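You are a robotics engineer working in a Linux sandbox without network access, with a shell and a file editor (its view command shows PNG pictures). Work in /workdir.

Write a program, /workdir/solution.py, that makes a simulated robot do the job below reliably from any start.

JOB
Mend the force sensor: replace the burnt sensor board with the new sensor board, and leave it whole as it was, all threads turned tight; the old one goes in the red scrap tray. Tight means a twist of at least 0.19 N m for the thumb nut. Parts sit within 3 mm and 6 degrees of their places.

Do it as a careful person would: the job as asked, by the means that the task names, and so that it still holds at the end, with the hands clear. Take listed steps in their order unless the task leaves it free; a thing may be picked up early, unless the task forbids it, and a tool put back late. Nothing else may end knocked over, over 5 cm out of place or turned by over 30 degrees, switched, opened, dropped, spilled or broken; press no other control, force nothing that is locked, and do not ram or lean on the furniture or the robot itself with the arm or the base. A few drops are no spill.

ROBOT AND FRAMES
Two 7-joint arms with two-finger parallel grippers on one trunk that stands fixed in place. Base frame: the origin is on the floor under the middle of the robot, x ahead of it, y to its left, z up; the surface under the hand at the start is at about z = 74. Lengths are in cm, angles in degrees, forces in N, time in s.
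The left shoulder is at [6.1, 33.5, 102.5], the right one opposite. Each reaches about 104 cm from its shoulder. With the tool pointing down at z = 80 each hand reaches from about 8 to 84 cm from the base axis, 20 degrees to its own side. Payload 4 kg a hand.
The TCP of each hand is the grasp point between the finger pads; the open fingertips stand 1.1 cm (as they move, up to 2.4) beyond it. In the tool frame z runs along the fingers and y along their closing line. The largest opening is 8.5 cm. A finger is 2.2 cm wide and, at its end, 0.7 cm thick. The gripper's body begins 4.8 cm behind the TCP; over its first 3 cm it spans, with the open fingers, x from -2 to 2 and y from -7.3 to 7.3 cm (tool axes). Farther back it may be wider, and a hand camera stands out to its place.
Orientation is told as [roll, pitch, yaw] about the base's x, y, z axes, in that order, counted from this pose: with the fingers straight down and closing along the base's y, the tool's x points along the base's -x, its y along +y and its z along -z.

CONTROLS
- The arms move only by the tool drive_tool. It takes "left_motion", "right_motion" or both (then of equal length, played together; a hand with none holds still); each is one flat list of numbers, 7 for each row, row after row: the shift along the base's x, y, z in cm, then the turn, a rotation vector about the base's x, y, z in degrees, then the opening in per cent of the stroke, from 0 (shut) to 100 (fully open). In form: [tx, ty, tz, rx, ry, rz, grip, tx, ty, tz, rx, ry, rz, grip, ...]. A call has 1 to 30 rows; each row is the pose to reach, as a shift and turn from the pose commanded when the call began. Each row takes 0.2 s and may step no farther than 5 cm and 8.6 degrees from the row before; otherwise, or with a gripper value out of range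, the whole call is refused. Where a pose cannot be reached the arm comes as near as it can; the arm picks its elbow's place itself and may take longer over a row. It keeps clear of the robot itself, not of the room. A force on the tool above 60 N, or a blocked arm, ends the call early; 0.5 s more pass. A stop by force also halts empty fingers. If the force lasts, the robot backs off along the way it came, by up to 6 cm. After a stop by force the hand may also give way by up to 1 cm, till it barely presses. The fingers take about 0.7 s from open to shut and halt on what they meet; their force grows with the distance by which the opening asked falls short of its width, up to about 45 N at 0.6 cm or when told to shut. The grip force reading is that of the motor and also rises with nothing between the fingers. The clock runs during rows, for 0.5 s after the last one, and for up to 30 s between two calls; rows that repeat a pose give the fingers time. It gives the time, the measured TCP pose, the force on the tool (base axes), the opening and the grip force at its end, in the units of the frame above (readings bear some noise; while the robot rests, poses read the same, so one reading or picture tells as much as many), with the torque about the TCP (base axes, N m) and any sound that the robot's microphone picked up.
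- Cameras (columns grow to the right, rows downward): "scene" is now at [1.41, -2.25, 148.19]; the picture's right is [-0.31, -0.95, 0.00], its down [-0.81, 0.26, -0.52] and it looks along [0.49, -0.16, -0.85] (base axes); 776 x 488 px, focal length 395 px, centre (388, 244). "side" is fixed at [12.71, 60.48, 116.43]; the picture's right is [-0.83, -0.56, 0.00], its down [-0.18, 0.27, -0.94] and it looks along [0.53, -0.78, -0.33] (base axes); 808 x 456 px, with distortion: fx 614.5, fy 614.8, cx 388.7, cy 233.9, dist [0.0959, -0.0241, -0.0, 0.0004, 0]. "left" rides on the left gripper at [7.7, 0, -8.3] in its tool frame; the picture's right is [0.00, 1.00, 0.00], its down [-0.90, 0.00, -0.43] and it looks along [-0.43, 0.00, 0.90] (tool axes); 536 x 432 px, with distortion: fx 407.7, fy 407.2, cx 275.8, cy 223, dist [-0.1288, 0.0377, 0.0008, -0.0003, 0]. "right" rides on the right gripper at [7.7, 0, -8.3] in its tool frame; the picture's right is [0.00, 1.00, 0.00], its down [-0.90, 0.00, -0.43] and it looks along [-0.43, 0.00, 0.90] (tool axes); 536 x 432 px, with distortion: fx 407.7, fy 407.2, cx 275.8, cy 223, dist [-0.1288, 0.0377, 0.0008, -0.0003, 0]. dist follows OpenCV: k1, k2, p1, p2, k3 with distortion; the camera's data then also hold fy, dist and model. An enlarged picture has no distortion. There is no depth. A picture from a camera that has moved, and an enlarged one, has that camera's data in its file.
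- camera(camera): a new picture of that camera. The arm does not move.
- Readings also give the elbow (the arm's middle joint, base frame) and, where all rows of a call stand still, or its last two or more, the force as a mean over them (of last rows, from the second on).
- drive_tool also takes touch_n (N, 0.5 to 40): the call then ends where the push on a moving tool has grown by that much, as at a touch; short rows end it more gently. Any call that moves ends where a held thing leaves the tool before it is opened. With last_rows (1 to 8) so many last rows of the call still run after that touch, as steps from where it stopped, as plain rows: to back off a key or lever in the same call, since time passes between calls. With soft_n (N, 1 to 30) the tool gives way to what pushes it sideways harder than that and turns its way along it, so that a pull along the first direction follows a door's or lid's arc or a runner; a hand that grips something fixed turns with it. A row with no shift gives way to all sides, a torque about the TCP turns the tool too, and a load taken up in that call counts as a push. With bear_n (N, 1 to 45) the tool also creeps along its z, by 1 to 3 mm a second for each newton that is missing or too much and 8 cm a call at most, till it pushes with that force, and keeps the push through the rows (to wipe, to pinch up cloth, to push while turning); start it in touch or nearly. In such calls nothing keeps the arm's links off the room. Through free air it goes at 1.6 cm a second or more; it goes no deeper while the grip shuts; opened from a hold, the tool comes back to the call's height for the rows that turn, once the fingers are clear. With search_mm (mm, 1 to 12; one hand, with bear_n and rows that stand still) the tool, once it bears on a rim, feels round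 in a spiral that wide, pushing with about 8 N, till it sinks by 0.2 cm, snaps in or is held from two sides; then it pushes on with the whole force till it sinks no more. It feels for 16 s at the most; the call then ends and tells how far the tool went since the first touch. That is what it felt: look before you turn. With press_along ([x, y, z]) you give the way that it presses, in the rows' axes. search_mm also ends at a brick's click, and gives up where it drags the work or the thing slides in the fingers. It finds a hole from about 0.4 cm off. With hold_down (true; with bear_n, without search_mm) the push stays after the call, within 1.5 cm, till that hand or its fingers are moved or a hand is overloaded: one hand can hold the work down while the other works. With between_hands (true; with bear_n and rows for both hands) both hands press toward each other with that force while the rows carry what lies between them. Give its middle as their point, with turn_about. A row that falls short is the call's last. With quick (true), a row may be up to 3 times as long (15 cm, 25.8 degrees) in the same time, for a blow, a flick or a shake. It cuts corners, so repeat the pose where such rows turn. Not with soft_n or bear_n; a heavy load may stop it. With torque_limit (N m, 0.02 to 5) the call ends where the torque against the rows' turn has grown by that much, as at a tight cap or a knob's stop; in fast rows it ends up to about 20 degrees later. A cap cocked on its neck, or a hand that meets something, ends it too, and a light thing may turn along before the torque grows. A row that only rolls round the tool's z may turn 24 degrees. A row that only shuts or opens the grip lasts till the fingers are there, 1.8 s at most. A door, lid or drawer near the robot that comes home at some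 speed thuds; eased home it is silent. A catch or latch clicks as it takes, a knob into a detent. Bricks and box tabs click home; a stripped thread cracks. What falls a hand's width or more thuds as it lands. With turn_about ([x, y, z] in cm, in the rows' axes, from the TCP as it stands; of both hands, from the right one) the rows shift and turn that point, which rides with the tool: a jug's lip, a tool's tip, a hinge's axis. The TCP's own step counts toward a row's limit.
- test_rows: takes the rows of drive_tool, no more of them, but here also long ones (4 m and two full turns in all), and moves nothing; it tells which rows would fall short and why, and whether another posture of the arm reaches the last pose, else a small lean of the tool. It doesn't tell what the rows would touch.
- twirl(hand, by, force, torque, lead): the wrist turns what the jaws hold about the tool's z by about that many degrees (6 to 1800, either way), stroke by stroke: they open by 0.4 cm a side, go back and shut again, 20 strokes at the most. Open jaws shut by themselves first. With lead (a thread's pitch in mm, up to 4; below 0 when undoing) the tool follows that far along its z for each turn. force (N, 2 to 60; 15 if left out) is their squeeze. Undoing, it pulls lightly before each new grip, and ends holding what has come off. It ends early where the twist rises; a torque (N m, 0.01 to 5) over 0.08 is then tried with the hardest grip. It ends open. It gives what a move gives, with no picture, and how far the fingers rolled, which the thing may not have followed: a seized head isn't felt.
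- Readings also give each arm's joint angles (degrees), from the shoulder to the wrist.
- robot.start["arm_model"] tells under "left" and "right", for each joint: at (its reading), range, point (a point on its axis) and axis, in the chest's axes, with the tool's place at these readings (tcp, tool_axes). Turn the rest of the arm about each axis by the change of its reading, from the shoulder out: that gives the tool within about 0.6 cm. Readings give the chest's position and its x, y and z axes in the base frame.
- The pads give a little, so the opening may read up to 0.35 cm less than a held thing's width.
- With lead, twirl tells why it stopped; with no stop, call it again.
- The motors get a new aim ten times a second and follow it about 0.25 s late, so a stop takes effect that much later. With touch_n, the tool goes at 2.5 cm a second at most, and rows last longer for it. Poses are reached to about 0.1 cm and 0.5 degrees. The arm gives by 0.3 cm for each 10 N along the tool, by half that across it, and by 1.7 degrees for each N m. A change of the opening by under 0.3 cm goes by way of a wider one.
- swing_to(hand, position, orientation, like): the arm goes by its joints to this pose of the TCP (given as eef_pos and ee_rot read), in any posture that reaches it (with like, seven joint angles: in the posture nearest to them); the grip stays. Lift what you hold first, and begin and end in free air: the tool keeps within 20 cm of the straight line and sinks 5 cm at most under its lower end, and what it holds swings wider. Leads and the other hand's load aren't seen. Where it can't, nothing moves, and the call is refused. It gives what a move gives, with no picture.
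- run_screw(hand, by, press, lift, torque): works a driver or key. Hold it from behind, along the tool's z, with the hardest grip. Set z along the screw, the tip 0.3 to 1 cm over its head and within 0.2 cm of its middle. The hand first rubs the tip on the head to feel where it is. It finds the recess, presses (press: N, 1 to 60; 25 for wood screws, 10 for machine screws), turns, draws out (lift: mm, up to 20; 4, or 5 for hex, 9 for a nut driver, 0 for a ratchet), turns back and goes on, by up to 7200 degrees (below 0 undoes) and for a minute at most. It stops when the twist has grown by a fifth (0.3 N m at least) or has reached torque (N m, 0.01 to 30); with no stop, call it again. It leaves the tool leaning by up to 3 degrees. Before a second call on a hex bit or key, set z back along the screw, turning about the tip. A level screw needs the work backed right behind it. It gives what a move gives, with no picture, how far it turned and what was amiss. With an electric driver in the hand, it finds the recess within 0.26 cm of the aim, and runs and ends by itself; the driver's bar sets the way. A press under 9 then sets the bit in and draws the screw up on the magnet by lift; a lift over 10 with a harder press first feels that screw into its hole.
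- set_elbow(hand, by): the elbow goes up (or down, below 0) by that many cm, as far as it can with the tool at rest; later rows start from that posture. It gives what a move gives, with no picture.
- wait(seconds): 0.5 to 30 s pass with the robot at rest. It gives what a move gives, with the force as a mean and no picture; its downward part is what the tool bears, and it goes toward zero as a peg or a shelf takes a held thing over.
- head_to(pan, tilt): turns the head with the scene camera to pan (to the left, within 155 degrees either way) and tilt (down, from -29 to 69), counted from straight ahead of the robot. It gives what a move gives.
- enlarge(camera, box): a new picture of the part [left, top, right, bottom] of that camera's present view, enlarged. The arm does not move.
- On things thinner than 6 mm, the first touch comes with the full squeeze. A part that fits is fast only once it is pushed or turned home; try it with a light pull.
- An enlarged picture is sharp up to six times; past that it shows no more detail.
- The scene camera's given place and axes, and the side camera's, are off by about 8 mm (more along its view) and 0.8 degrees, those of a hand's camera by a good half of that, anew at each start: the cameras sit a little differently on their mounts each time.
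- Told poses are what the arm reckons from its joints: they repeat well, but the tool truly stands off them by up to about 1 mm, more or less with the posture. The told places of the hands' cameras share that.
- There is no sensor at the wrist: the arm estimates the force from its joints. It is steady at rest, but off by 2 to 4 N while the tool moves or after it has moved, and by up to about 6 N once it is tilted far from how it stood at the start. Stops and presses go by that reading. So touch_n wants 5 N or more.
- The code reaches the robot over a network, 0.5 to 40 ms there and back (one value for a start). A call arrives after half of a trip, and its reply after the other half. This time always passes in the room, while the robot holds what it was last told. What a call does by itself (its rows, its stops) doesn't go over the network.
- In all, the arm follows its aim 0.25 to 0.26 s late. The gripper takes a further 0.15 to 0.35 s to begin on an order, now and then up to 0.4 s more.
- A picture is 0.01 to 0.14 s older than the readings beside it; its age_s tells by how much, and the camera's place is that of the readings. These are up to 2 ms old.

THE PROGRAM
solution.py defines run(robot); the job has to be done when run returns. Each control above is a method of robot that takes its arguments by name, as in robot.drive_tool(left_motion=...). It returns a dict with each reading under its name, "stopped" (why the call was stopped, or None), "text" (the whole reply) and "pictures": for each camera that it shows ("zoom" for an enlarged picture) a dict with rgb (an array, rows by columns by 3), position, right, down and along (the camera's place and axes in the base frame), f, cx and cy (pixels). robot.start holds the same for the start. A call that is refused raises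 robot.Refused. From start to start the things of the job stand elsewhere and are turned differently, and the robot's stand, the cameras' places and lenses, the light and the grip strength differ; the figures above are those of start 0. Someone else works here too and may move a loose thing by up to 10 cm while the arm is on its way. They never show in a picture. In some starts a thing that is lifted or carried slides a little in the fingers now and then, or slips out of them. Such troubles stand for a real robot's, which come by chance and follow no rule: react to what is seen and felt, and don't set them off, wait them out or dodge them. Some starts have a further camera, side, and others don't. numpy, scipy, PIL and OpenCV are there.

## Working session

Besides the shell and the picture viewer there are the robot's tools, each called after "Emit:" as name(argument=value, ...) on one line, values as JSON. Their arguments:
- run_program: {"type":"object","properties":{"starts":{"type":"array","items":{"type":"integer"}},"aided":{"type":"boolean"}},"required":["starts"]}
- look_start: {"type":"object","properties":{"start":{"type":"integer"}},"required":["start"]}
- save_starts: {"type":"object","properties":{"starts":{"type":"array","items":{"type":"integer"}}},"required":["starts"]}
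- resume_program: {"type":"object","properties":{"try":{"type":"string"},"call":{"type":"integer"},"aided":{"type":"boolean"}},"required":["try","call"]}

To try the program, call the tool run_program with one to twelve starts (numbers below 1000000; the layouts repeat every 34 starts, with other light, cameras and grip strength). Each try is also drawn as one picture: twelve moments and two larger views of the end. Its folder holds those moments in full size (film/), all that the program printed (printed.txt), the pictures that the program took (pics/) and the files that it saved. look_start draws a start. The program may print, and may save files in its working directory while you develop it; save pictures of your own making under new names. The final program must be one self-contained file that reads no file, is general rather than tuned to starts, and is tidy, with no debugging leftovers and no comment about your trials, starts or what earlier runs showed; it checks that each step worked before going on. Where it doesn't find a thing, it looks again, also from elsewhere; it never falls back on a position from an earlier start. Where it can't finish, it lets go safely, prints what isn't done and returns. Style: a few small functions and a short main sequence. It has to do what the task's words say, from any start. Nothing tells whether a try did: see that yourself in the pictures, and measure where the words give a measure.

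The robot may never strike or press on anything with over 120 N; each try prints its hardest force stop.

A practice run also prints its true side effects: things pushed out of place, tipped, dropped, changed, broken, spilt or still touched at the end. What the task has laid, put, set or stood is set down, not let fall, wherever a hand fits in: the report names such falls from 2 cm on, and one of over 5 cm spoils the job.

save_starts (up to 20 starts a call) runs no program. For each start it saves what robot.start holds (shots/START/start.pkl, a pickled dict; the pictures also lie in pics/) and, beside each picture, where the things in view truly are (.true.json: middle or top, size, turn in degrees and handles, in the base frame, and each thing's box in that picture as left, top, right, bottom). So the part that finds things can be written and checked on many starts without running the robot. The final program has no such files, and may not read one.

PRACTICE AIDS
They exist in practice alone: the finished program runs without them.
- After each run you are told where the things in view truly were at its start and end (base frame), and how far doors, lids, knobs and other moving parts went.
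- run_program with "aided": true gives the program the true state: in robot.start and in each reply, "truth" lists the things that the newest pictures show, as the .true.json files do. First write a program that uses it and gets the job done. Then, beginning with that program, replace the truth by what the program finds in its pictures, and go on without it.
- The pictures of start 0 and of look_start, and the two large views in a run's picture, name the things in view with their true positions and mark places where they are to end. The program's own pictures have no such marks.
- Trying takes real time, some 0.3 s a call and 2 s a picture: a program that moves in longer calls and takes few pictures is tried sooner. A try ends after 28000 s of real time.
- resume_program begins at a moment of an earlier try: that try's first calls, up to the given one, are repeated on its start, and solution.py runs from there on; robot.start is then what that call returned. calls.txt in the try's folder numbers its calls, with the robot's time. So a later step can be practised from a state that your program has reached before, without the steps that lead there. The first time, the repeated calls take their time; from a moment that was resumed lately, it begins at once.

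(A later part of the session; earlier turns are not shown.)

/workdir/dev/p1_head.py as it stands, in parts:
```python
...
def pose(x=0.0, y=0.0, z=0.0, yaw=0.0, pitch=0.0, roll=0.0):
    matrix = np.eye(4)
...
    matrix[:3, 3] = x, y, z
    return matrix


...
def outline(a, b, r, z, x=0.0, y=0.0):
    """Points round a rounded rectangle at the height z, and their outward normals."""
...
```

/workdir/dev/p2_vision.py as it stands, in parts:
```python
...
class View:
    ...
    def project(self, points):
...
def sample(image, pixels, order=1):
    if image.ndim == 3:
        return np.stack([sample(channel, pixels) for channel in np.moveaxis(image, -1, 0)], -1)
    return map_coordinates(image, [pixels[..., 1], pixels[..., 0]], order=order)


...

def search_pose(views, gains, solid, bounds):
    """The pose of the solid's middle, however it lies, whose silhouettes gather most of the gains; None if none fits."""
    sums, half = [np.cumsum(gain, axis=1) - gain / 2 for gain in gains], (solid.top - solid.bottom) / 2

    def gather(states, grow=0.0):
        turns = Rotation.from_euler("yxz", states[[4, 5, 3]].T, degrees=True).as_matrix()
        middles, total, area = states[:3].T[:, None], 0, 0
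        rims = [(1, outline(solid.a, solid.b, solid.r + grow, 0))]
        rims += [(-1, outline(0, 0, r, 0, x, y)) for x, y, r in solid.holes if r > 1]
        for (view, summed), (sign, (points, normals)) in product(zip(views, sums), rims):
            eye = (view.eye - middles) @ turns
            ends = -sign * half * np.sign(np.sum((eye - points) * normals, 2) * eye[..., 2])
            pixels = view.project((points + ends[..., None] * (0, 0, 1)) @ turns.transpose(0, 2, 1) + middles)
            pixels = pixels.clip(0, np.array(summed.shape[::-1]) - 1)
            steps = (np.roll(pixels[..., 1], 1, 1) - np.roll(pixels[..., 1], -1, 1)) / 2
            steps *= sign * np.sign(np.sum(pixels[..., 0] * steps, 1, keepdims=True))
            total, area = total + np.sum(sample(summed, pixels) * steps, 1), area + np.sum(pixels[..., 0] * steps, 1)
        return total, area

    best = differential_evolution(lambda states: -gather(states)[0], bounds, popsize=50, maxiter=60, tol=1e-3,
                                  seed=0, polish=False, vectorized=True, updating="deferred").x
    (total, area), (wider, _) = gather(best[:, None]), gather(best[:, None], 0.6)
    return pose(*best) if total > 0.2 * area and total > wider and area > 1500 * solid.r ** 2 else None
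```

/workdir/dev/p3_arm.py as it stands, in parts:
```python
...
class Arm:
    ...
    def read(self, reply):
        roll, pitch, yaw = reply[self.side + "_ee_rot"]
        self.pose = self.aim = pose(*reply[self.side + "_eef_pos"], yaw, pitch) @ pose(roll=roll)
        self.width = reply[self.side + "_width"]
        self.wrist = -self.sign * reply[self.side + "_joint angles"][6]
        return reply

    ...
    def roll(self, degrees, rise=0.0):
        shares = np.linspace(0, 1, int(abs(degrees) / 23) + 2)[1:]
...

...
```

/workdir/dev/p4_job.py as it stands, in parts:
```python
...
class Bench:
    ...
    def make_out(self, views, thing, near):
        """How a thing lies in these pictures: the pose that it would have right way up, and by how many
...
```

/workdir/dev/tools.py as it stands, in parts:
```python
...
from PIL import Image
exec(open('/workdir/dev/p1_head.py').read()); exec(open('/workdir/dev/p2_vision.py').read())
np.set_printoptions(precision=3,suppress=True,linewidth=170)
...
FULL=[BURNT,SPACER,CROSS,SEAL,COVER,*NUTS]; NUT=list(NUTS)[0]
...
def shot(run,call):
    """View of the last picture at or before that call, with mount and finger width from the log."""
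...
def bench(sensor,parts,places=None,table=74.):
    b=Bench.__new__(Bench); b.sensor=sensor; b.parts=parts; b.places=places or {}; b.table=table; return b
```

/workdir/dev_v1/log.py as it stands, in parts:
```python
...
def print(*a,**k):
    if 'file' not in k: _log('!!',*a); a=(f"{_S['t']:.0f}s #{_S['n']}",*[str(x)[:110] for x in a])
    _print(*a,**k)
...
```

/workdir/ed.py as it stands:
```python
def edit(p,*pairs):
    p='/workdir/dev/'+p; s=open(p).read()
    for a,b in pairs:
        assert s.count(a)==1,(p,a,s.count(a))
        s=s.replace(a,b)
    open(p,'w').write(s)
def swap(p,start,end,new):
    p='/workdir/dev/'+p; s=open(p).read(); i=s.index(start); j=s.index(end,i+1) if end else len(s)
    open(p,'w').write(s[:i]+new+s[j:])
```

View /workdir/v/a.png

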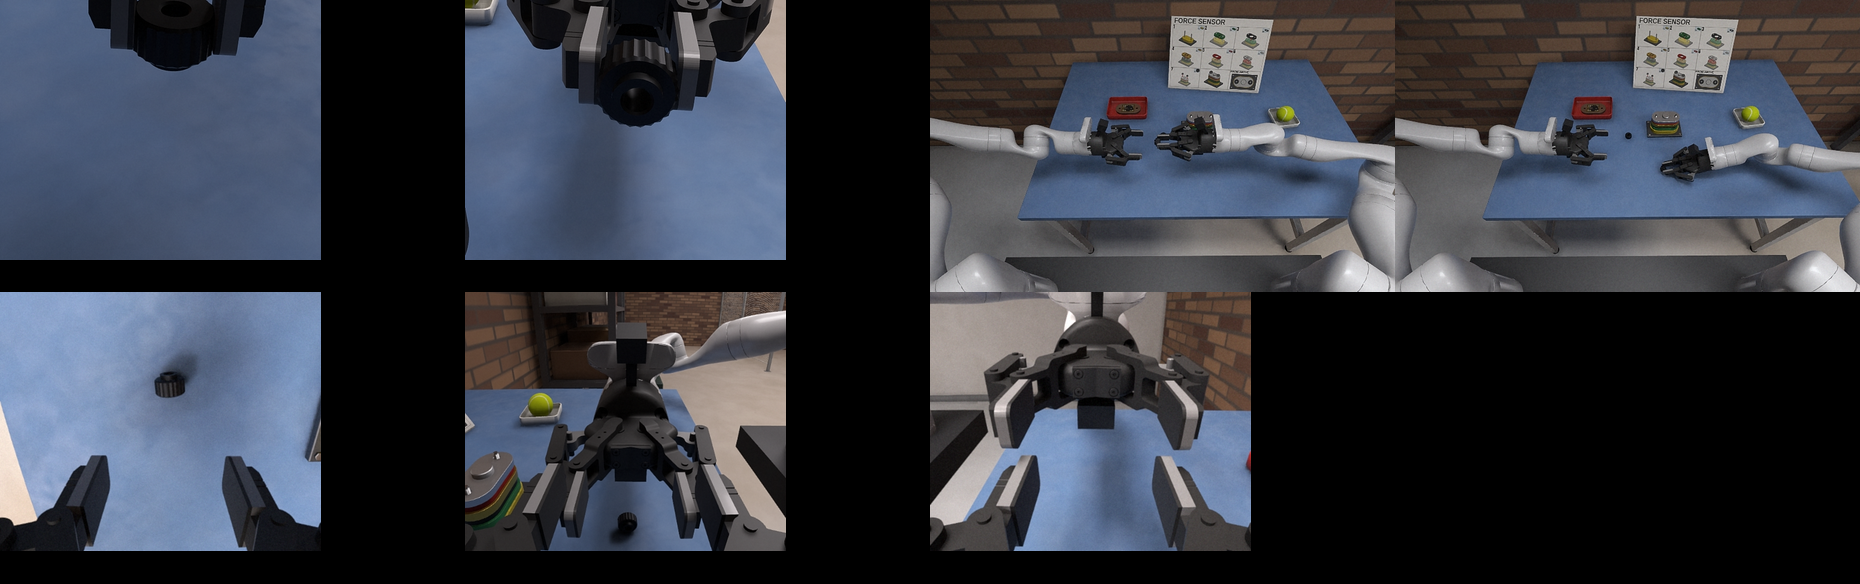

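```bash
cd /workdir && cat >> dev/tools.py <<'E'
_de=differential_evolution; LAST={}
def differential_evolution(f,b,**k):
    r=_de(f,b,**k); g=f.__closure__[0].cell_contents; x=r.x[:,None]
    LAST.update(x=r.x,total=g(x)[0][0],area=g(x)[1][0],wider=g(x,.6)[0][0],nit=r.nit,gather=g); return r
def last(): return f"DE {LAST['x'].round(1)} t/a {LAST['total']/LAST['area']:.2f} w/a {LAST['wider']/LAST['area']:.2f} a {LAST['area']:.0f} it {LAST['nit']}"
E
cat > /tmp/t2.py <<'E'
exec(open('/workdir/dev/tools.py').read())
b=bench(pose(64.54,4.99,74,89.46),FULL)
vs=[shot('012_start19',c) for c in (81,83)]
t=time.time(); r=b.make_out(vs,BOARD,pose(67,14,74)); print(last(),time.time()-t)
for roll in(-14,14): print(LAST['gather'](np.array([[65.4,13.6,75.3,-11,0,roll]]).T))
E
python3 /tmp/t2.py
```

```text
DE [ 67.2   4.6  85.9 -36.8  69.8 -14.8] t/a 15.94 w/a -15.80 a 7492 it 60 1.0397381782531738
(array([60328.365]), array([63760.585]))
(array([59620.596]), array([62687.433]))
```

```bash
cd /workdir && python3 - <<'E'
from ed import *
swap('p2_vision.py','def search_pose(',None,'''def enclosed(integral, polygons):
    """The sum of an image over each polygon, by its integral image, and each polygon's area."""
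    corners = (polygons + 0.5).clip(0, np.array(integral.shape[::-1]) - 1)
    following = np.roll(corners, -1, axis=1)
    corners[..., 0] = following[..., 0] = (corners[..., 0] + following[..., 0]) / 2
    area = np.sum(corners[..., 0] * (following - corners)[..., 1], axis=1)
    return np.sign(area) * [np.sum(sample(integral, following) - sample(integral, corners), axis=1), area]


def search_pose(views, gains, solid, bounds):
    """The pose of the solid's middle, however it lies, whose silhouettes gather most of the gains; None if none fits."""
    integrals, half = [cv2.integral(gain) for gain in gains], (solid.top - solid.bottom) / 2

    def gather(states, grow=0.0):
        turns = Rotation.from_euler("yxz", states[[4, 5, 3]].T, degrees=True).as_matrix()
        middles, sums = states[:3].T[:, None], 0
        rims = [(1, outline(solid.a, solid.b, solid.r + grow, 0))]
        rims += [(-1, outline(0, 0, r, 0, x, y)) for x, y, r in solid.holes if r > 1]
        for (view, integral), (sign, (points, normals)) in product(zip(views, integrals), rims):
            eye = (view.eye - middles) @ turns
            ends = -sign * half * np.tanh(np.sum((eye - points) * normals, 2) * np.sign(eye[..., 2]) / 2)
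            pixels = view.project((points + ends[..., None] * (0, 0, 1)) @ turns.transpose(0, 2, 1) + middles)
            sums += sign * enclosed(integral, pixels)
        return sums

    best = differential_evolution(lambda states: -gather(states)[0], bounds, popsize=50, maxiter=100, tol=1e-3,
                                  seed=0, polish=False, vectorized=True, updating="deferred").x
    (total, area), (wider, _) = gather(best[:, None]), gather(best[:, None], 0.6)
    return pose(*best) if total > 0.2 * area and total > wider and area > 1500 * solid.r ** 2 else None


''')
E
python3 /tmp/t2.py;python3 /tmp/t.py
```

```text
DE [ 65.4  13.6  75.4 -12.1  -3.5 -10.5] t/a 0.96 w/a 0.73 a 64354 it 56 0.9914889335632324
[[60496.21 ]
 [63580.858]]
[[59533.284]
 [62476.525]]
[ 65.439  13.546  74.916 -11.607  -3.886 -14.38 ] 2 1.0014064311981201
[ 56.473 -20.347  73.975 -71.798  -0.846   1.38 ] 0 1.0
[ 0.015 -0.012 -2.843] [54.688  8.75  83.864] 0.72
[ 0.021 -0.009 -2.824] [54.635  1.114 84.021] 0.72
[ 0.02   0.005 -2.942] [69.57  -8.913 83.881] 0.6
[ 0.014  0.01  -2.905] [69.674 -1.267 83.821] 0.8
[ 0.025  0.008 -2.948] [69.644 -8.911 83.87 ] 0.68
[-0.016  0.012 -3.098] [ 64.487 -11.252  83.755] 0.68
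[49.909  7.85  74.   ] 0.9722222222222222
[49.907  7.96  74.   ] 0.8333333333333334
[-0.08 -0.12  0.3   0.3  -0.06  0.45]
[56.167 12.778 73.99  90.646  0.     0.   ] [-0.583 -0.523  0.091  0.206  0.062  0.487]
```

View /workdir/v/a.png

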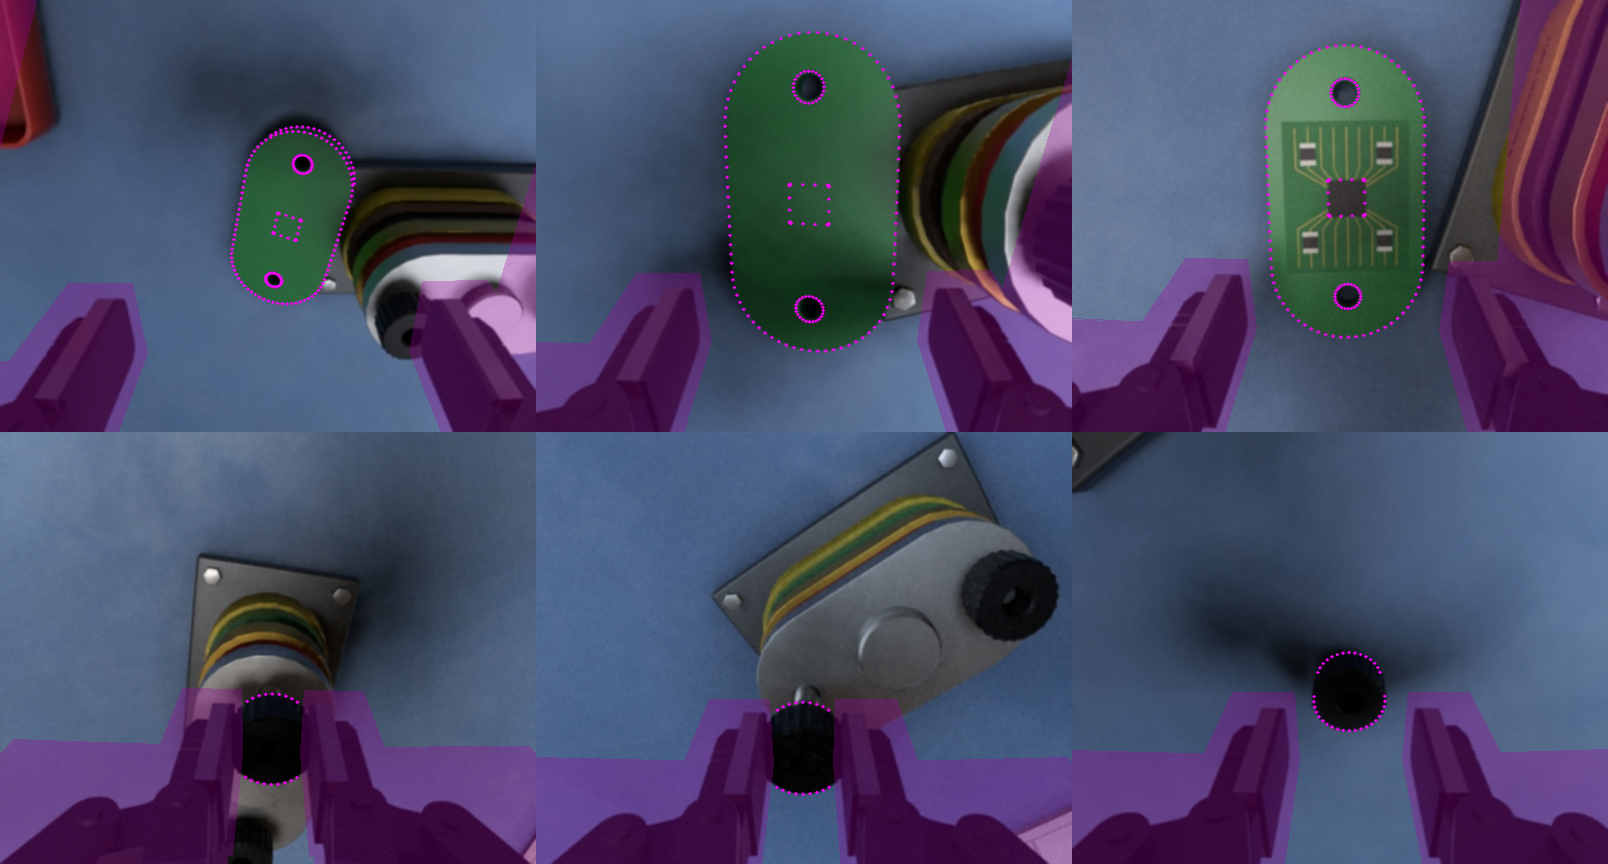

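```bash
cd /workdir && cat build.sh && cat dev/p1_head.py && cat dev/p2_vision.py
```

```text
#!/bin/bash
cd /workdir; cat dev/p1_head.py dev/p2_vision.py dev/p3_arm.py dev/p4_job.py > solution.py
for f in "$@"; do cat dev/$f.py >> solution.py; done
python3 -m py_compile solution.py && wc -l solution.py
"""Mend the force sensor: take it apart, swap the burnt board for the new one, build it up again.

Poses are 4 x 4 matrices in the base frame (cm).  A thing's frame lies in the middle of its
underside, x along its length and z up.  A hand's frame lies at the TCP: the fingers point
along -z and close along y, and the camera stands on the -x side.
"""
from collections import namedtuple
from functools import cached_property, lru_cache
from itertools import product

import cv2
import numpy as np
from numpy.linalg import inv, norm
from scipy.ndimage import map_coordinates
from scipy.optimize import differential_evolution
from scipy.spatial.transform import Rotation

# ---------------------------------------------------------------- the things

# An upright prism around (x, 0): a rectangle of half sides a, b, grown by the radius r.
Solid = namedtuple("Solid", "colour a b r bottom top x holes", defaults=(0.0, ()))
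Thing = namedtuple("Thing", "name width height solids")

STUDS = (-3.8, 3.8)
STUD_TOP = 9.0
PITCH = 0.125
THREAD_DEGREES = 2260
TRAY_FLOOR = 0.4


def plate(name, colour, width, height, holes=(), on_top=()):
    holes = tuple(holes) + tuple((x, 0, 0.5) for x in STUDS)
    return Thing(name, width, height, (*on_top, Solid(colour, 2.6, 0, width / 2 - 0.02, 0, height, 0, holes)))


BURNT = plate("burnt sensor board", "brown", 5.8, 1.0)
BOARD = plate("new sensor board", "green", 5.8, 1.0, on_top=[Solid("black", 0.62, 0.62, 0.05, 1.0, 1.0)])
SPACER = plate("spacer frame", "black", 5.2, 1.0, [(0, 0, 1.82)])
CROSS = plate("measuring cross", "yellow", 5.8, 1.2, [(x, y, 0.87) for x in (-1.2, 1.2) for y in (-1.2, 1.2)])
SEAL = plate("dust seal", "red", 5.2, 0.9, [(0, 0, 1.62)])
COVER = plate("tool plate", "silver", 5.6, 1.0, on_top=[Solid("silver", 0, 0, 1.35, 1.0, 1.8)])
KNURL = Solid("black", 0, 0, 1.25, 0.4, 1.8)
NUTS = {Thing(f"{which} thumb nut", 2.6, 1.8, (KNURL,)): x for which, x in zip(("first", "second"), STUDS)}
TRAY = Thing("scrap tray", 11.5, 3.0, (Solid("red", 7.3, 4.55, 1.2, 2.99, 3.0),))
HOUSING = Thing("sensor housing", 6.2, 3.0, (Solid("yellow", 2.6, 0, 3.08, 1, 3), Solid("black", 6.9, 4.1, 0.1, 0, 1)))


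def raised(solid, by, x=0.0):
    return solid._replace(bottom=solid.bottom + by, top=solid.top + by, x=x)


def level_of(parts):
    """The height of the housing with these parts on it."""
    return HOUSING.height + sum(part.height for part in parts if part not in NUTS)


def sensor_solids(parts):
    """The solids of the housing with these parts on it, from the top down."""
    solids = list(HOUSING.solids)
    for k, part in enumerate(parts):
        if part not in NUTS:
            solids = [raised(solid, level_of(parts[:k])) for solid in part.solids] + solids
    return [raised(KNURL, level_of(parts), x) if nut in parts else Solid("silver", 0, 0, 0.3, STUD_TOP, STUD_TOP, x)
            for nut, x in NUTS.items()] + solids


# ---------------------------------------------------------------- geometry

def pose(x=0.0, y=0.0, z=0.0, yaw=0.0, pitch=0.0, roll=0.0):
    matrix = np.eye(4)
    matrix[:3, :3] = Rotation.from_euler("yxz", [pitch, roll, yaw], degrees=True).as_matrix()
    matrix[:3, 3] = x, y, z
    return matrix


def yaw_of(matrix):
    return np.degrees(np.arctan2(-matrix[0, 1], matrix[1, 1]))


def tilt_of(matrix):
    return np.degrees(np.arccos(np.clip(matrix[2, 2], -1, 1)))


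def wrap(angle):
    return (angle + 180) % 360 - 180


def apart(one, other):
    """The level distance between two poses."""
    return norm(one[:2, 3] - other[:2, 3])


def at_height(matrix, z):
    return pose(z=z - matrix[2, 3]) @ matrix


def upright(matrix):
    return pose(*matrix[:3, 3], yaw_of(matrix))


def between(start, end, share):
    """The pose at that share of the way from one pose to another."""
    step = inv(start) @ end
    step[:3, :3] = Rotation.from_rotvec(share * Rotation.from_matrix(step[:3, :3]).as_rotvec()).as_matrix()
    step[:3, 3] *= share
    return start @ step


def moved(matrix, points):
    return np.asarray(points, float) @ matrix[:3, :3].T + matrix[:3, 3]


@lru_cache(maxsize=None)
def outline(a, b, r, z, x=0.0, y=0.0):
    """Points round a rounded rectangle at the height z, and their outward normals."""
    points, normals = [], []
    corners = np.array([(a, b), (-a, b), (-a, -b), (a, -b), (a, b)], float)
    for k in range(4):
        arc = np.linspace(k, k + 1, int(4 + 4 * r), endpoint=False) * np.pi / 2
        count = int(3 * norm(corners[k + 1] - corners[k]))
        angles = np.r_[arc, np.full(count, (k + 1) * np.pi / 2)]
        core = np.vstack([np.tile(corners[k], (len(arc), 1)),
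                          np.linspace(corners[k], corners[k + 1], count, endpoint=False)])
        normals.append(np.c_[np.cos(angles), np.sin(angles), np.zeros(len(angles))])
        points.append(np.c_[core + (x, y), np.full(len(core), z)] + r * normals[-1])
    return np.vstack(points), np.vstack(normals)


def hull_points(solid):
    return np.vstack([outline(solid.a, solid.b, solid.r, z, solid.x)[0] for z in (solid.bottom, solid.top)])


def fingertip(opening):
    """How far the fingertips stand beyond the TCP."""
    return float(np.interp(opening, [0, 2.6, 3.6, 5.2, 5.8, 7.0, 8.5], [2.4, 2.38, 2.3, 2.06, 1.95, 1.63, 1.1]))


# ---------------------------------------------------------------- seeing

CELL = 0.3
MAP = np.dstack(np.meshgrid(np.arange(15, 100, CELL), np.arange(-65, 65, CELL)))


class View:
    """A picture with its camera's pose; `mount` corrects the told pose."""

    def __init__(self, picture, mount):
        self.rgb = cv2.GaussianBlur(picture["rgb"].astype(np.float32), (0, 0), 0.8)
        self.told = np.eye(4)
        self.told[:3] = np.transpose([picture[key] for key in ("right", "down", "along", "position")])
        self.mount = mount
        self.focal = np.array([picture["f"], picture.get("fy", picture["f"])])
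        self.centre = np.array([picture["cx"], picture["cy"]])
        self.dist = picture.get("dist", np.zeros(5))
        self.clear = np.ones(self.rgb.shape[:2], np.uint8)

    @property
    def eye(self):
        return (self.told @ self.mount)[:3, 3]

    def project(self, points):
        local = moved(inv(self.told @ self.mount), points)
        x, y = np.moveaxis(local[..., :2] / np.maximum(local[..., 2:], 0.5), -1, 0).clip(-3, 3)
        k1, k2, p1, p2, k3 = self.dist
        rr = x * x + y * y
        radial = 1 + rr * (k1 + rr * (k2 + rr * k3))
        bent = np.stack([x * radial + 2 * p1 * x * y + p2 * (rr + 2 * x * x),
                         y * radial + 2 * p2 * x * y + p1 * (rr + 2 * y * y)], -1)
        return bent * self.focal + self.centre

    def hide(self, points, mask=None):
        """Strike out what the convex body with these corners covers."""
        hull = cv2.convexHull(np.round(self.project(points)).astype(np.int32))
        cv2.fillConvexPoly(self.clear if mask is None else mask, hull, 0)

    @cached_property
    def colours(self):
        """A mask for each colour, with the light judged by the blue table."""
        logs = np.log(self.rgb + 4)
        red, blue, light = logs[..., 0] - logs[..., 1], logs[..., 2] - logs[..., 1], self.rgb.mean(2) / 110
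        table = (blue - red > 0.27) & (blue > 0.1) & (light > 0.4)
        if table.mean() > 0.03:
            red, blue = red - np.median(red[table]) - 0.2, blue - np.median(blue[table]) + 0.25
            light /= np.median(light[table])
        table = (blue - red > 0.25) & (blue > 0.08) & (light > 0.3)
        grey = ~table & (np.abs(red) < 0.2) & (blue > -0.2)
        masks = dict(table=table, black=grey & (light < 0.72), silver=grey & (light > 0.55),
                     green=(red < -0.25) & (blue < -0.08), red=(red > 0.6) & (blue > -0.45),
                     yellow=(red > -0.05) & (red < 0.6) & (blue < -0.45),
                     brown=(red > 0.13) & (red < 0.6) & (blue > -0.55) & (blue < -0.08) & (light < 0.9))
        return {name: mask.astype(np.float32) for name, mask in masks.items()}

    def keep_to_table(self):
        """Strike out all that lies beyond the table's edges."""
        table = cv2.morphologyEx(self.colours["table"].astype(np.uint8), cv2.MORPH_OPEN, np.ones((9, 9), np.uint8))
        patches = [c for c in cv2.findContours(table, cv2.RETR_EXTERNAL, cv2.CHAIN_APPROX_SIMPLE)[0]
                   if cv2.contourArea(c) > 0.05 * table.sum()]
        if patches:
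            self.clear &= cv2.fillConvexPoly(0 * table, cv2.convexHull(np.vstack(patches)), 1)

    def from_above(self, colour, z):
        """The mask of a colour on the MAP at the height z."""
        return sample(self.colours[colour] * self.clear, self.project(np.dstack([MAP, np.full(MAP.shape[:2], z)])))


def sample(image, pixels, order=1):
    if image.ndim == 3:
        return np.stack([sample(channel, pixels) for channel in np.moveaxis(image, -1, 0)], -1)
    return map_coordinates(image, [pixels[..., 1], pixels[..., 0]], order=order)


def visible_edges(view, solids, place):
    """Points and tangents, in the thing's frame, of the edges that the view shows."""
    eye = moved(inv(place), view.eye)
    clear, points, normals = view.clear.copy(), [], []
    for s in solids:
        rims = [outline(s.a, s.b, s.r, s.top, s.x)] + [outline(0, 0, r, s.top, s.x + x, y) for x, y, r in s.holes]
        foot, out = outline(s.a, s.b, s.r, s.bottom, s.x)
        facing = np.sum((eye - foot) * out, 1) * (s.top - s.bottom) > 1
        if s.colour == "black" and not s.a:
            rims = [(rims[0][0][~facing], out[~facing])]
        inner = cv2.erode(clear, np.ones((7, 7), np.uint8), borderValue=0)
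        for rim, normal in rims + [(foot[facing], out[facing])]:
            shown = sample(inner, view.project(moved(place, rim)), 0) > 0
            points.append(rim[shown])
            normals.append(normal[shown])
        view.hide(moved(place, hull_points(s)), clear)
    return np.vstack(points), np.cross([0, 0, 1], np.vstack(normals))


def match_edges(view, solids, place, reach):
    """For each edge point the picture's edge within `reach` pixels: point, pixel, normal, contrast."""
    points, tangents = visible_edges(view, solids, place)
    pixels = view.project(moved(place, points))
    along = view.project(moved(place, points + 0.01 * tangents)) - pixels
    along /= norm(along, axis=1, keepdims=True)
    across = along[:, ::-1] * (1, -1)
    steps = np.arange(-reach - 1, reach + 1.01, 0.25)
    line = pixels[:, None] + steps[:, None] * across[:, None]
    profile = sum(sample(view.rgb, line + side * along[:, None]) for side in (-2, 0, 2)) / 3
    contrast = norm(profile[:, 8:] - profile[:, :-8], axis=2)
    contrast *= sample(view.clear, line[:, 8:], 0) * sample(view.clear, line[:, :-8], 0)
    peaks = (contrast[:, 1:-1] >= contrast[:, 2:]) & (contrast[:, 1:-1] > contrast[:, :-2])
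    contrast, steps = contrast[:, 1:-1] * peaks, steps[5:-5]
    best = np.argmax(contrast / (contrast + 25) * np.exp(-(steps / reach) ** 2), axis=1)
    return points, pixels + steps[best, None] * across, across, contrast[np.arange(len(best)), best]


FLAT = (3, 3, 0, 30, 0, 0)
MOUNT_ERROR = (0.4, 0.4, 0.4, 0.4, 0.4, 0.4)


def fit(views, solids, place, play=FLAT, mount_play=(0,) * 6, reaches=(10, 10, 7, 5, 3, 2, 2), seeds=()):
    """Fit the thing's edges to the pictures; gives its pose and the share of its edges that were found.

    `play` and `mount_play` tell how far the thing and the camera's mount may be off, in the terms of pose().
    `seeds` are poses at which each picture by itself seems to show the thing."""
    spread, state, mount = np.r_[play, mount_play], np.zeros(12), views[0].mount

    def apply(state):
        for view in views:
            view.mount = mount @ pose(*(state * spread)[6:])
        return place @ pose(*(state * spread)[:6])

    def misses(state):
        at = apply(state)
        return np.concatenate([np.sum((view.project(moved(at, points)) - pixels) * across, 1)
                               for view, (points, pixels, across, _) in zip(views, matches)])

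    for reach in reaches:
        matches = ([match_edges(view, solids, seed, 3) for view, seed in zip(views, seeds)]
                   or [match_edges(view, solids, apply(state), reach) for view in views])
        contrast, seeds = np.concatenate([match[3] for match in matches]), ()
        for _ in range(3):
            miss = misses(state)
            slope = np.transpose([(misses(state + 1e-4 * step) - miss) / 1e-4 if free else 0 * miss
                                  for step, free in zip(np.eye(12), spread)])
            weight = contrast ** 2 / (contrast ** 2 + 200) / (1 + (3 * miss / reach) ** 2) / reach
            state -= np.linalg.solve(slope.T * weight @ slope + np.eye(12), slope.T * weight @ miss + state)
    found = (np.abs(misses(state)) < 1.6) & (contrast > 7)
    return apply(state), found.sum() / max(len(found), 25)


def colour_share(view, solid, place):
    """How much of the solid's top face, as far as it is in view, has the right colour."""
    pixels = view.project(moved(place, outline(solid.a, solid.b, solid.r - 0.35, solid.top, solid.x)[0]))
    shown = sample(view.clear, pixels, 0)
    return sample(view.colours[solid.colour], pixels) @ shown / max(shown.sum(), 10)


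def templates(solid, yaw):
    """Weights on the MAP's cells for a solid's face and for the band around it."""
    half = int((abs(solid.x) + np.hypot(solid.a, solid.b) + solid.r + 1.5) / CELL)
    u, v = np.meshgrid(*2 * [np.arange(-half, half + 1) * CELL])
    c, s = np.cos(np.radians(yaw)), np.sin(np.radians(yaw))
    x, y = c * u + s * v - solid.x, c * v - s * u
    outside = np.hypot(np.maximum(np.abs(x) - solid.a, 0), np.maximum(np.abs(y) - solid.b, 0)) - solid.r
    face, band = outside < 0, (outside > 0.2) & (outside < 1.3)
    for hx, hy, r in solid.holes:
        face &= np.hypot(x - hx, y - hy) > r
    return face / face.sum(), band / band.sum()


def candidates(view, solids, z, near=None, least=0.3):
    """Level poses at the height z where the picture has the solids' colours and shapes, the best first."""
    yaws = range(0, 180, 10) if any(s.a for s in solids) else [0 if near is None else yaw_of(near)]
    scores = np.ones((len(yaws), *MAP.shape[:2]), np.float32)
    for solid in solids:
        own, table = (view.from_above(colour, z + solid.top) for colour in (solid.colour, "table"))
        for score, yaw in zip(scores, yaws):
            face, band = templates(solid, yaw)
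            inside, around = cv2.filter2D(own - table / 2, -1, face), cv2.filter2D(table / 2 - own, -1, band)
            score *= (inside.clip(0) * (1 + around).clip(0) / 1.5) ** (1 / len(solids))
    best, found = scores.max(0), []
    best[best < least] = 0
    if near is not None:
        best /= 1 + norm(MAP - near[:2, 3], axis=2) / 20
    while best.max() > 0 and len(found) < 4:
        cell = np.unravel_index(best.argmax(), best.shape)
        found.append(pose(*MAP[cell], z, yaws[scores[:, cell[0], cell[1]].argmax()]))
        best[norm(MAP - MAP[cell], axis=2) < 1.5 * (solids[-1].a + solids[-1].r)] = 0
    return found


def likeness(view, colour, solids, place):
    """For each pixel, from -1 to 1, how much it speaks for a thing of that colour among these solids."""
    regions = np.ones(view.clear.shape, np.uint8)
    gain = plain = (2 * view.colours[colour] - 1) * view.clear
    for solid in solids[::-1]:
        region = regions.copy()
        view.hide(moved(place, hull_points(solid)), region)
        alike = solid.colour == colour or colour in ("black", "silver") and solid.r < 1
        gain = np.where(region, gain, plain.clip(-0.3, 0.1 if alike else 1))
    return gain


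def enclosed(integral, polygons):
    """The sum of an image over each polygon, by its integral image, and each polygon's area."""
    corners = (polygons + 0.5).clip(0, np.array(integral.shape[::-1]) - 1)
    following = np.roll(corners, -1, axis=1)
    corners[..., 0] = following[..., 0] = (corners[..., 0] + following[..., 0]) / 2
    area = np.sum(corners[..., 0] * (following - corners)[..., 1], axis=1)
    return np.sign(area) * [np.sum(sample(integral, following) - sample(integral, corners), axis=1), area]


def search_pose(views, gains, solid, bounds):
    """The pose of the solid's middle, however it lies, whose silhouettes gather most of the gains; None if none fits."""
    integrals, half = [cv2.integral(gain) for gain in gains], (solid.top - solid.bottom) / 2

    def gather(states, grow=0.0):
        turns = Rotation.from_euler("yxz", states[[4, 5, 3]].T, degrees=True).as_matrix()
        middles, sums = states[:3].T[:, None], 0
        rims = [(1, outline(solid.a, solid.b, solid.r + grow, 0))]
        rims += [(-1, outline(0, 0, r, 0, x, y)) for x, y, r in solid.holes if r > 1]
        for (view, integral), (sign, (points, normals)) in product(zip(views, integrals), rims):
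            eye = (view.eye - middles) @ turns
            ends = -sign * half * np.tanh(np.sum((eye - points) * normals, 2) * np.sign(eye[..., 2]) / 2)
            pixels = view.project((points + ends[..., None] * (0, 0, 1)) @ turns.transpose(0, 2, 1) + middles)
            sums += sign * enclosed(integral, pixels)
        return sums

    best = differential_evolution(lambda states: -gather(states)[0], bounds, popsize=50, maxiter=100, tol=1e-3,
                                  seed=0, polish=False, vectorized=True, updating="deferred").x
    (total, area), (wider, _) = gather(best[:, None]), gather(best[:, None], 0.6)
    return pose(*best) if total > 0.2 * area and total > wider and area > 1500 * solid.r ** 2 else None
```

```bash
cd /workdir && cat dev/p3_arm.py && cat dev/log.py
```

```text
# ---------------------------------------------------------------- the arms

class Setback(Exception):
    """A step did not work."""


REACH = 72.8
WRIST_TO_TCP = 31.0


class Arm:
    def __init__(self, robot, side):
        self.robot, self.side = robot, side
        self.sign = 1 if side == "left" else -1
        self.shoulder = np.array([6.0, 33.0 * self.sign, 102.5])
        self.rest = pose(36, 46 * self.sign, 102, 90 * self.sign)
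        self.mount, self.calibrated = np.eye(4), False
        self.opening = 8.5
        self.load, self.held = None, None
        self.read(robot.start)

    def read(self, reply):
        roll, pitch, yaw = reply[self.side + "_ee_rot"]
        self.pose = self.aim = pose(*reply[self.side + "_eef_pos"], yaw, pitch) @ pose(roll=roll)
        self.width = reply[self.side + "_width"]
        self.wrist = -self.sign * reply[self.side + "_joint angles"][6]
        return reply

    def wrist_angle(self, hand):
        """About how far the last joint is from the middle of its range in that pose."""
        x, y = hand[:2, 3] - self.shoulder[:2]
        return wrap(yaw_of(hand) - np.degrees(np.arctan2(y, x)) - 180)

    def with_wrist(self, hand, angle):
        return hand @ pose(yaw=angle - self.wrist_angle(hand))

    def handy(self, place):
        """That pose or the same turned end for end, whichever suits the wrist."""
        return min(place, place @ pose(yaw=180), key=lambda p: abs(self.wrist_angle(p)))

    def stretch(self, hand):
        """By how much that pose is out of reach."""
        return norm(moved(hand, (0, 0, WRIST_TO_TCP)) - self.shoulder) - REACH

    def reachable(self, hand):
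        """That pose, leaning as far as is needed to reach it."""
        axis = np.cross(hand[:3, 3] - self.shoulder, (0, 0, 1))
        lean, hand = Rotation.from_rotvec(0.5 * axis / norm(axis), degrees=True).as_matrix(), hand.copy()
        while self.stretch(hand) > 0 and tilt_of(hand) < 35:
            hand[:3, :3] = lean @ hand[:3, :3]
        return hand

    def drive(self, rows, **options):
        """Play rows of (pose, opening); tells whether a touch ended them."""
        motion, last = [], np.zeros(3)
        for hand, self.opening in rows:
            turn = Rotation.from_matrix(hand[:3, :3] @ self.aim[:3, :3].T).as_rotvec(degrees=True)
            last = min(turn, turn * (1 - 360 / max(norm(turn), 1e-9)), key=lambda t: norm(t - last))
            motion += [*(hand[:3, 3] - self.aim[:3, 3]), *last, min(100 * self.opening / 8.5, 100)]
        reply = self.read(self.robot.drive_tool(**{self.side + "_motion": [float(v) for v in motion]}, **options))
        if not reply["stopped"] and "bear_n" not in options:
            self.aim = between(hand, self.pose, np.clip(25 * norm(hand[:3, 3] - self.pose[:3, 3]) ** 2, 0.2, 1))
        touched = "touch_n" in options and "as much as was asked" in (reply["stopped"] or "")
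        if self.load and self.width < self.load.width - 0.6:
            raise Setback(f"the {self.load.name} slipped out of the fingers")
        if reply["stopped"] and not touched:
            raise Setback(reply["stopped"])
        return touched

    def coordinates(self, hand):
        """The arguments of pose(), with a yaw that has its break where the wrist's range ends."""
        pitch, roll, _ = Rotation.from_matrix(hand[:3, :3]).as_euler("yxz", degrees=True)
        wrist = self.wrist_angle(hand)
        return np.array([*hand[:3, 3], wrist + (yaw_of(hand) - wrist) % 360, pitch, roll])

    def go(self, *targets, step=4.0, **options):
        """Move through the poses in straight lines, `step` cm a row; tells whether a touch ended the move."""
        for _ in range(8):
            path, start = [], self.coordinates(self.aim)
            start[3] += 360 * round((self.wrist - self.wrist_angle(self.aim)) / 360)
            for end in map(self.coordinates, targets):
                count = np.ceil(max(norm(end[:3] - start[:3]) / step, np.abs(end[3:] - start[3:]).sum() / 8.4, 1))
                path += [pose(*c) for c in np.linspace(start, end, int(count) + 1)[1:]]
                start, targets = end, targets[len(path) <= 30:]
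            touched = self.drive([(hand, self.opening) for hand in path[:30]], **options)
            if touched or not targets:
                return touched
        raise Setback(f"the {self.side} arm does not get where it should")

    def travel(self, target, height):
        """Go up to that height, across, and down to the target."""
        close = apart(self.pose, target) < 1.5 and norm(self.pose[:3, :3] - target[:3, :3]) < 0.25
        ends = [] if close else [p for p in (self.pose, target) if p[2, 3] < height - 0.5]
        self.go(*[self.reachable(at_height(p, height)) for p in ends], self.reachable(target))

    def feel(self, target, step=0.15, force=6):
        """Move until something bars the way twice at the same place; gives the distance that is left."""
        left = np.inf
        for _ in range(5):
            touched = self.go(target, step=step, touch_n=force)
            before, left = left, norm(target[:3, 3] - self.pose[:3, 3]) * touched
            if left < 0.55 or before - left < 0.15:
                break
            step = min(step, 0.15)
        return left

    def set_opening(self, opening):
        if abs(opening - self.opening) > 0.05:
            self.drive([(self.aim, opening)])

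    def grip(self, thing, place):
        self.set_opening(0)
        if not thing.width - 0.45 < self.width < thing.width + 0.25:
            self.set_opening(thing.width + 1.2)
            raise Setback(f"the fingers missed the {thing.name}")
        self.load, self.held = thing, inv(self.pose) @ place

    def release(self):
        self.load = None
        self.set_opening(self.width + 0.8)

    def look(self):
        """A picture of the hand's camera, with the fingers struck out."""
        view = View(self.robot.camera(camera=self.side)["pictures"][self.side], self.mount)
        for side in (1, -1):
            for ranges in ([(-1.35, 1.35), (-0.2, 1.8), (-0.2, 4)], [(-2, 2), (-0.3, 5), (3.6, 6)]):
                corners = [(x, side * (self.width / 2 + y), z - fingertip(self.width)) for x, y, z in product(*ranges)]
                view.hide(moved(self.pose, corners))
        return view

    def survey(self, place, height):
        """Pictures of a place from several sides."""
        place, views, self.opening = self.handy(upright(place)), [], 8.5
        way = -np.copysign(1, self.wrist_angle(place))
        for turn, x, y, z in ((170, 1, 0, 0), (90, -1, 0, 4), (0, 1, 3.5, 0), (0, 1, -3.5, 0)):
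            self.travel(at_height(place, height + z) @ pose(yaw=way * turn) @ pose(x, y), height)
            views.append(self.look())
        return views

    def calibrate(self, solids, marks, place, height):
        """Find how the camera truly sits from several views of one thing; gives that thing's pose."""
        views = self.survey(place, height)
        seeds = [min(candidates(view, marks, place[2, 3], least=0.2), key=lambda p: apart(p, place), default=place)
                 for view in views]
        seeds = [fit([view], solids, pose(*seed[:3, 3], yaw_of(place)))[0] for view, seed in zip(views, seeds)]
        place, share = fit(views, solids, place, FLAT, MOUNT_ERROR, (60, 16, 10, 10, 7, 5, 3, 2, 2), seeds)
        if share < 0.65:
            raise Setback("the hand's pictures do not agree with each other")
        self.mount, self.calibrated = views[0].mount, True
        return place

    def measure_load(self):
        """See how the load lies between the fingers; tells whether it was made out."""
        view, best = self.look(), 0.45
        x, z = self.held[0, 3], self.held[2, 3]
        play = (0.05, 0.03, 0.5, 0, 0, 0) if self.load in NUTS else (1, 0.03, 0.5, 0.5, 10, 0.3)
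        for pitch, along, down in product((0, -1, 1), (0, -1, 1), (0, 1)):
            guess = self.pose @ pose(x + 0.6 * along * play[0], 0, z - down * play[2], 0, pitch * play[4])
            place, share = fit([view], self.load.solids, guess, play)
            if share > best:
                best, self.held = share, inv(self.pose) @ place
            if best > 0.65:
                break
        return best > 0.45

    def stroke(self, hand, degrees, opening):
        """Open round a nut, wind the wrist back, close to that opening and turn the nut along its thread."""
        self.set_opening(3.5)
        self.roll(-degrees / 2 - self.wrist)
        self.drive([(pose(*hand[:3, 3], yaw_of(self.aim)), 3.5)] * 2)
        self.set_opening(opening)
        if not 2.2 < self.width < 2.8:
            raise Setback("the fingers missed a thumb nut")
        self.roll(degrees, PITCH * degrees / 360)

    def roll(self, degrees, rise=0.0):
        shares = np.linspace(0, 1, int(abs(degrees) / 23) + 2)[1:]
        self.drive([(self.aim @ pose(z=rise * s, yaw=degrees * s), self.opening) for s in shares])

    def pulls_free(self):
        """Pull lightly at what is gripped; tells whether it came along."""
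        start = self.pose
        for _ in range(2):
            self.go(pose(z=0.9) @ start, step=0.15, touch_n=7)
            if not 0.2 < self.pose[2, 3] - start[2, 3] < 0.6:
                break
        return self.pose[2, 3] - start[2, 3] > 0.6


def clearance(hand, opening, points):
    """The least distance from the fingers, the gripper's body and the camera to the points; below 0 within them."""
    (x, y, z), half, tip = moved(inv(hand), points).T, opening / 2, fingertip(opening)
    boxes = [(0, 1.1, half + 0.35, 0.35, -tip), (0, 0.9, half + 0.7, 0.65, 0.4 - tip),
             (0, 2, 0, half + 3.1, 3.6 - tip), (-7.7, 2, 0, 2, 6.2)]
    return min(np.max([np.abs(x - box_x) - a, np.abs(np.abs(y) - box_y) - b, bottom - z], 0).min()
               for box_x, a, box_y, b, bottom in boxes)




# ---- DEV LOGGING
import time as _time
_L=open('log.txt','w',buffering=1); _S={'t':0,'n':0,'truth':None}
np.set_printoptions(precision=2,suppress=True,linewidth=200)
def _six(M): return np.r_[M[:3,3],Rotation.from_matrix(M[:3,:3]).as_euler('xyz',degrees=True)[::-1]]
def _f(v):
    if isinstance(v,np.ndarray) and v.shape==(4,4): return str(_six(v))
    if isinstance(v,Thing): return v.name
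    if isinstance(v,Grasp): return f'G({v.cost:.1f} {_six(v.hand)} {v.opening:.1f})'
    if isinstance(v,Solid): return 's'
    if isinstance(v,(list,tuple)): return '['+','.join(_f(x) for x in v[:4])+']'
    if isinstance(v,(float,np.floating)): return f'{v:.2f}'
    if isinstance(v,Arm): return v.side
    if isinstance(v,(View,Bench)): return ''
    return str(v)
def _log(*a): print(f"{_S['t']:6.1f} #{_S['n']}",*a,file=_L)
def _wrap(owner,name,pre=False,extra=None):
    fn=getattr(owner,name) if owner else globals()[name]
    def w(*a,**k):
        if pre: _log('>>',name,*map(_f,a))
        r=fn(*a,**k)
        if not pre: _log('  ',name,*map(_f,a[:3]),'->',_f(r),extra(*a) if extra else '')
        return r
    if owner: setattr(owner,name,w)
    else: globals()[name]=w
def _tr(name):
    return [(t['centre'],t['yaw'],t['tilt']) for t in _S['truth'] or [] if name[-8:] in t['name'] and 'centre' in t and ('board' not in name or name==t['name'])]
for _n in 'find_sensor find_tray take_off scrap put_on screw_on recover pick set_down line_up start_thread unscrew drag_clear'.split(): _wrap(Bench,_n,True)
_wrap(Bench,'recognise',extra=lambda b,v,t,*a:_tr(t.name)); _wrap(Bench,'sensor_shows'); _wrap(Bench,'take',True); _wrap(Bench,'in_tray')
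_wrap(Bench,'feel_table',extra=lambda b:b.table)
_wrap(Arm,'measure_load',extra=lambda a:f'{_six(a.held)} world {_six(a.pose@a.held)} {_tr(a.load.name)}'); _wrap(Arm,'calibrate',extra=lambda a,*_:_six(a.mount)); _wrap(Arm,'pulls_free')
_wrap(None,'fit'); _wrap(None,'colour_share'); _wrap(None,'candidates')
_print=print
def print(*a,**k):
    if 'file' not in k: _log('!!',*a); a=(f"{_S['t']:.0f}s #{_S['n']}",*[str(x)[:110] for x in a])
    _print(*a,**k)
class _R:
    def __init__(s,r): s.r=r; s.start=r.start; s.Refused=r.Refused
    def __getattr__(s,n):
        def call(**k):
            r=getattr(s.r,n)(**k); _S['n']+=1; _S['t']=r.get('time_s',_S['t'])
            if r.get('truth'): _S['truth']=r['truth']
            h=k.get('hand') or ('left' if 'left_motion' in k else 'right' if 'right_motion' in k else None)
            ex=[l for l in r['text'].split('\n') if not l.startswith(('left_','right_','time_s','chest','head','left joints','right joints'))]
            ex=['TOUCH' if 'as much as was asked' in l else l for l in ex]
            if h: _log('     ',n[:5],h[0],len(k.get(h+'_motion',[]))//7,{a:b for a,b in k.items() if 'motion' not in a and a!='hand'} or '',r[h+'_eef_pos'],r[h+'_ee_rot'],'w',r[h+'_width'],r[h+'_finger_force'],'F',r[h+'_force'],'j',[round(r[h+'_joint angles'][i]) for i in(2,3,6)],*ex)
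            else: _log('     ',n,k,*(ex if n=='wait' else []))
            return r
        return call
_run=run
def run(robot):
    t=_time.time(); _run(_R(robot)); _print('real',round(_time.time()-t))
```

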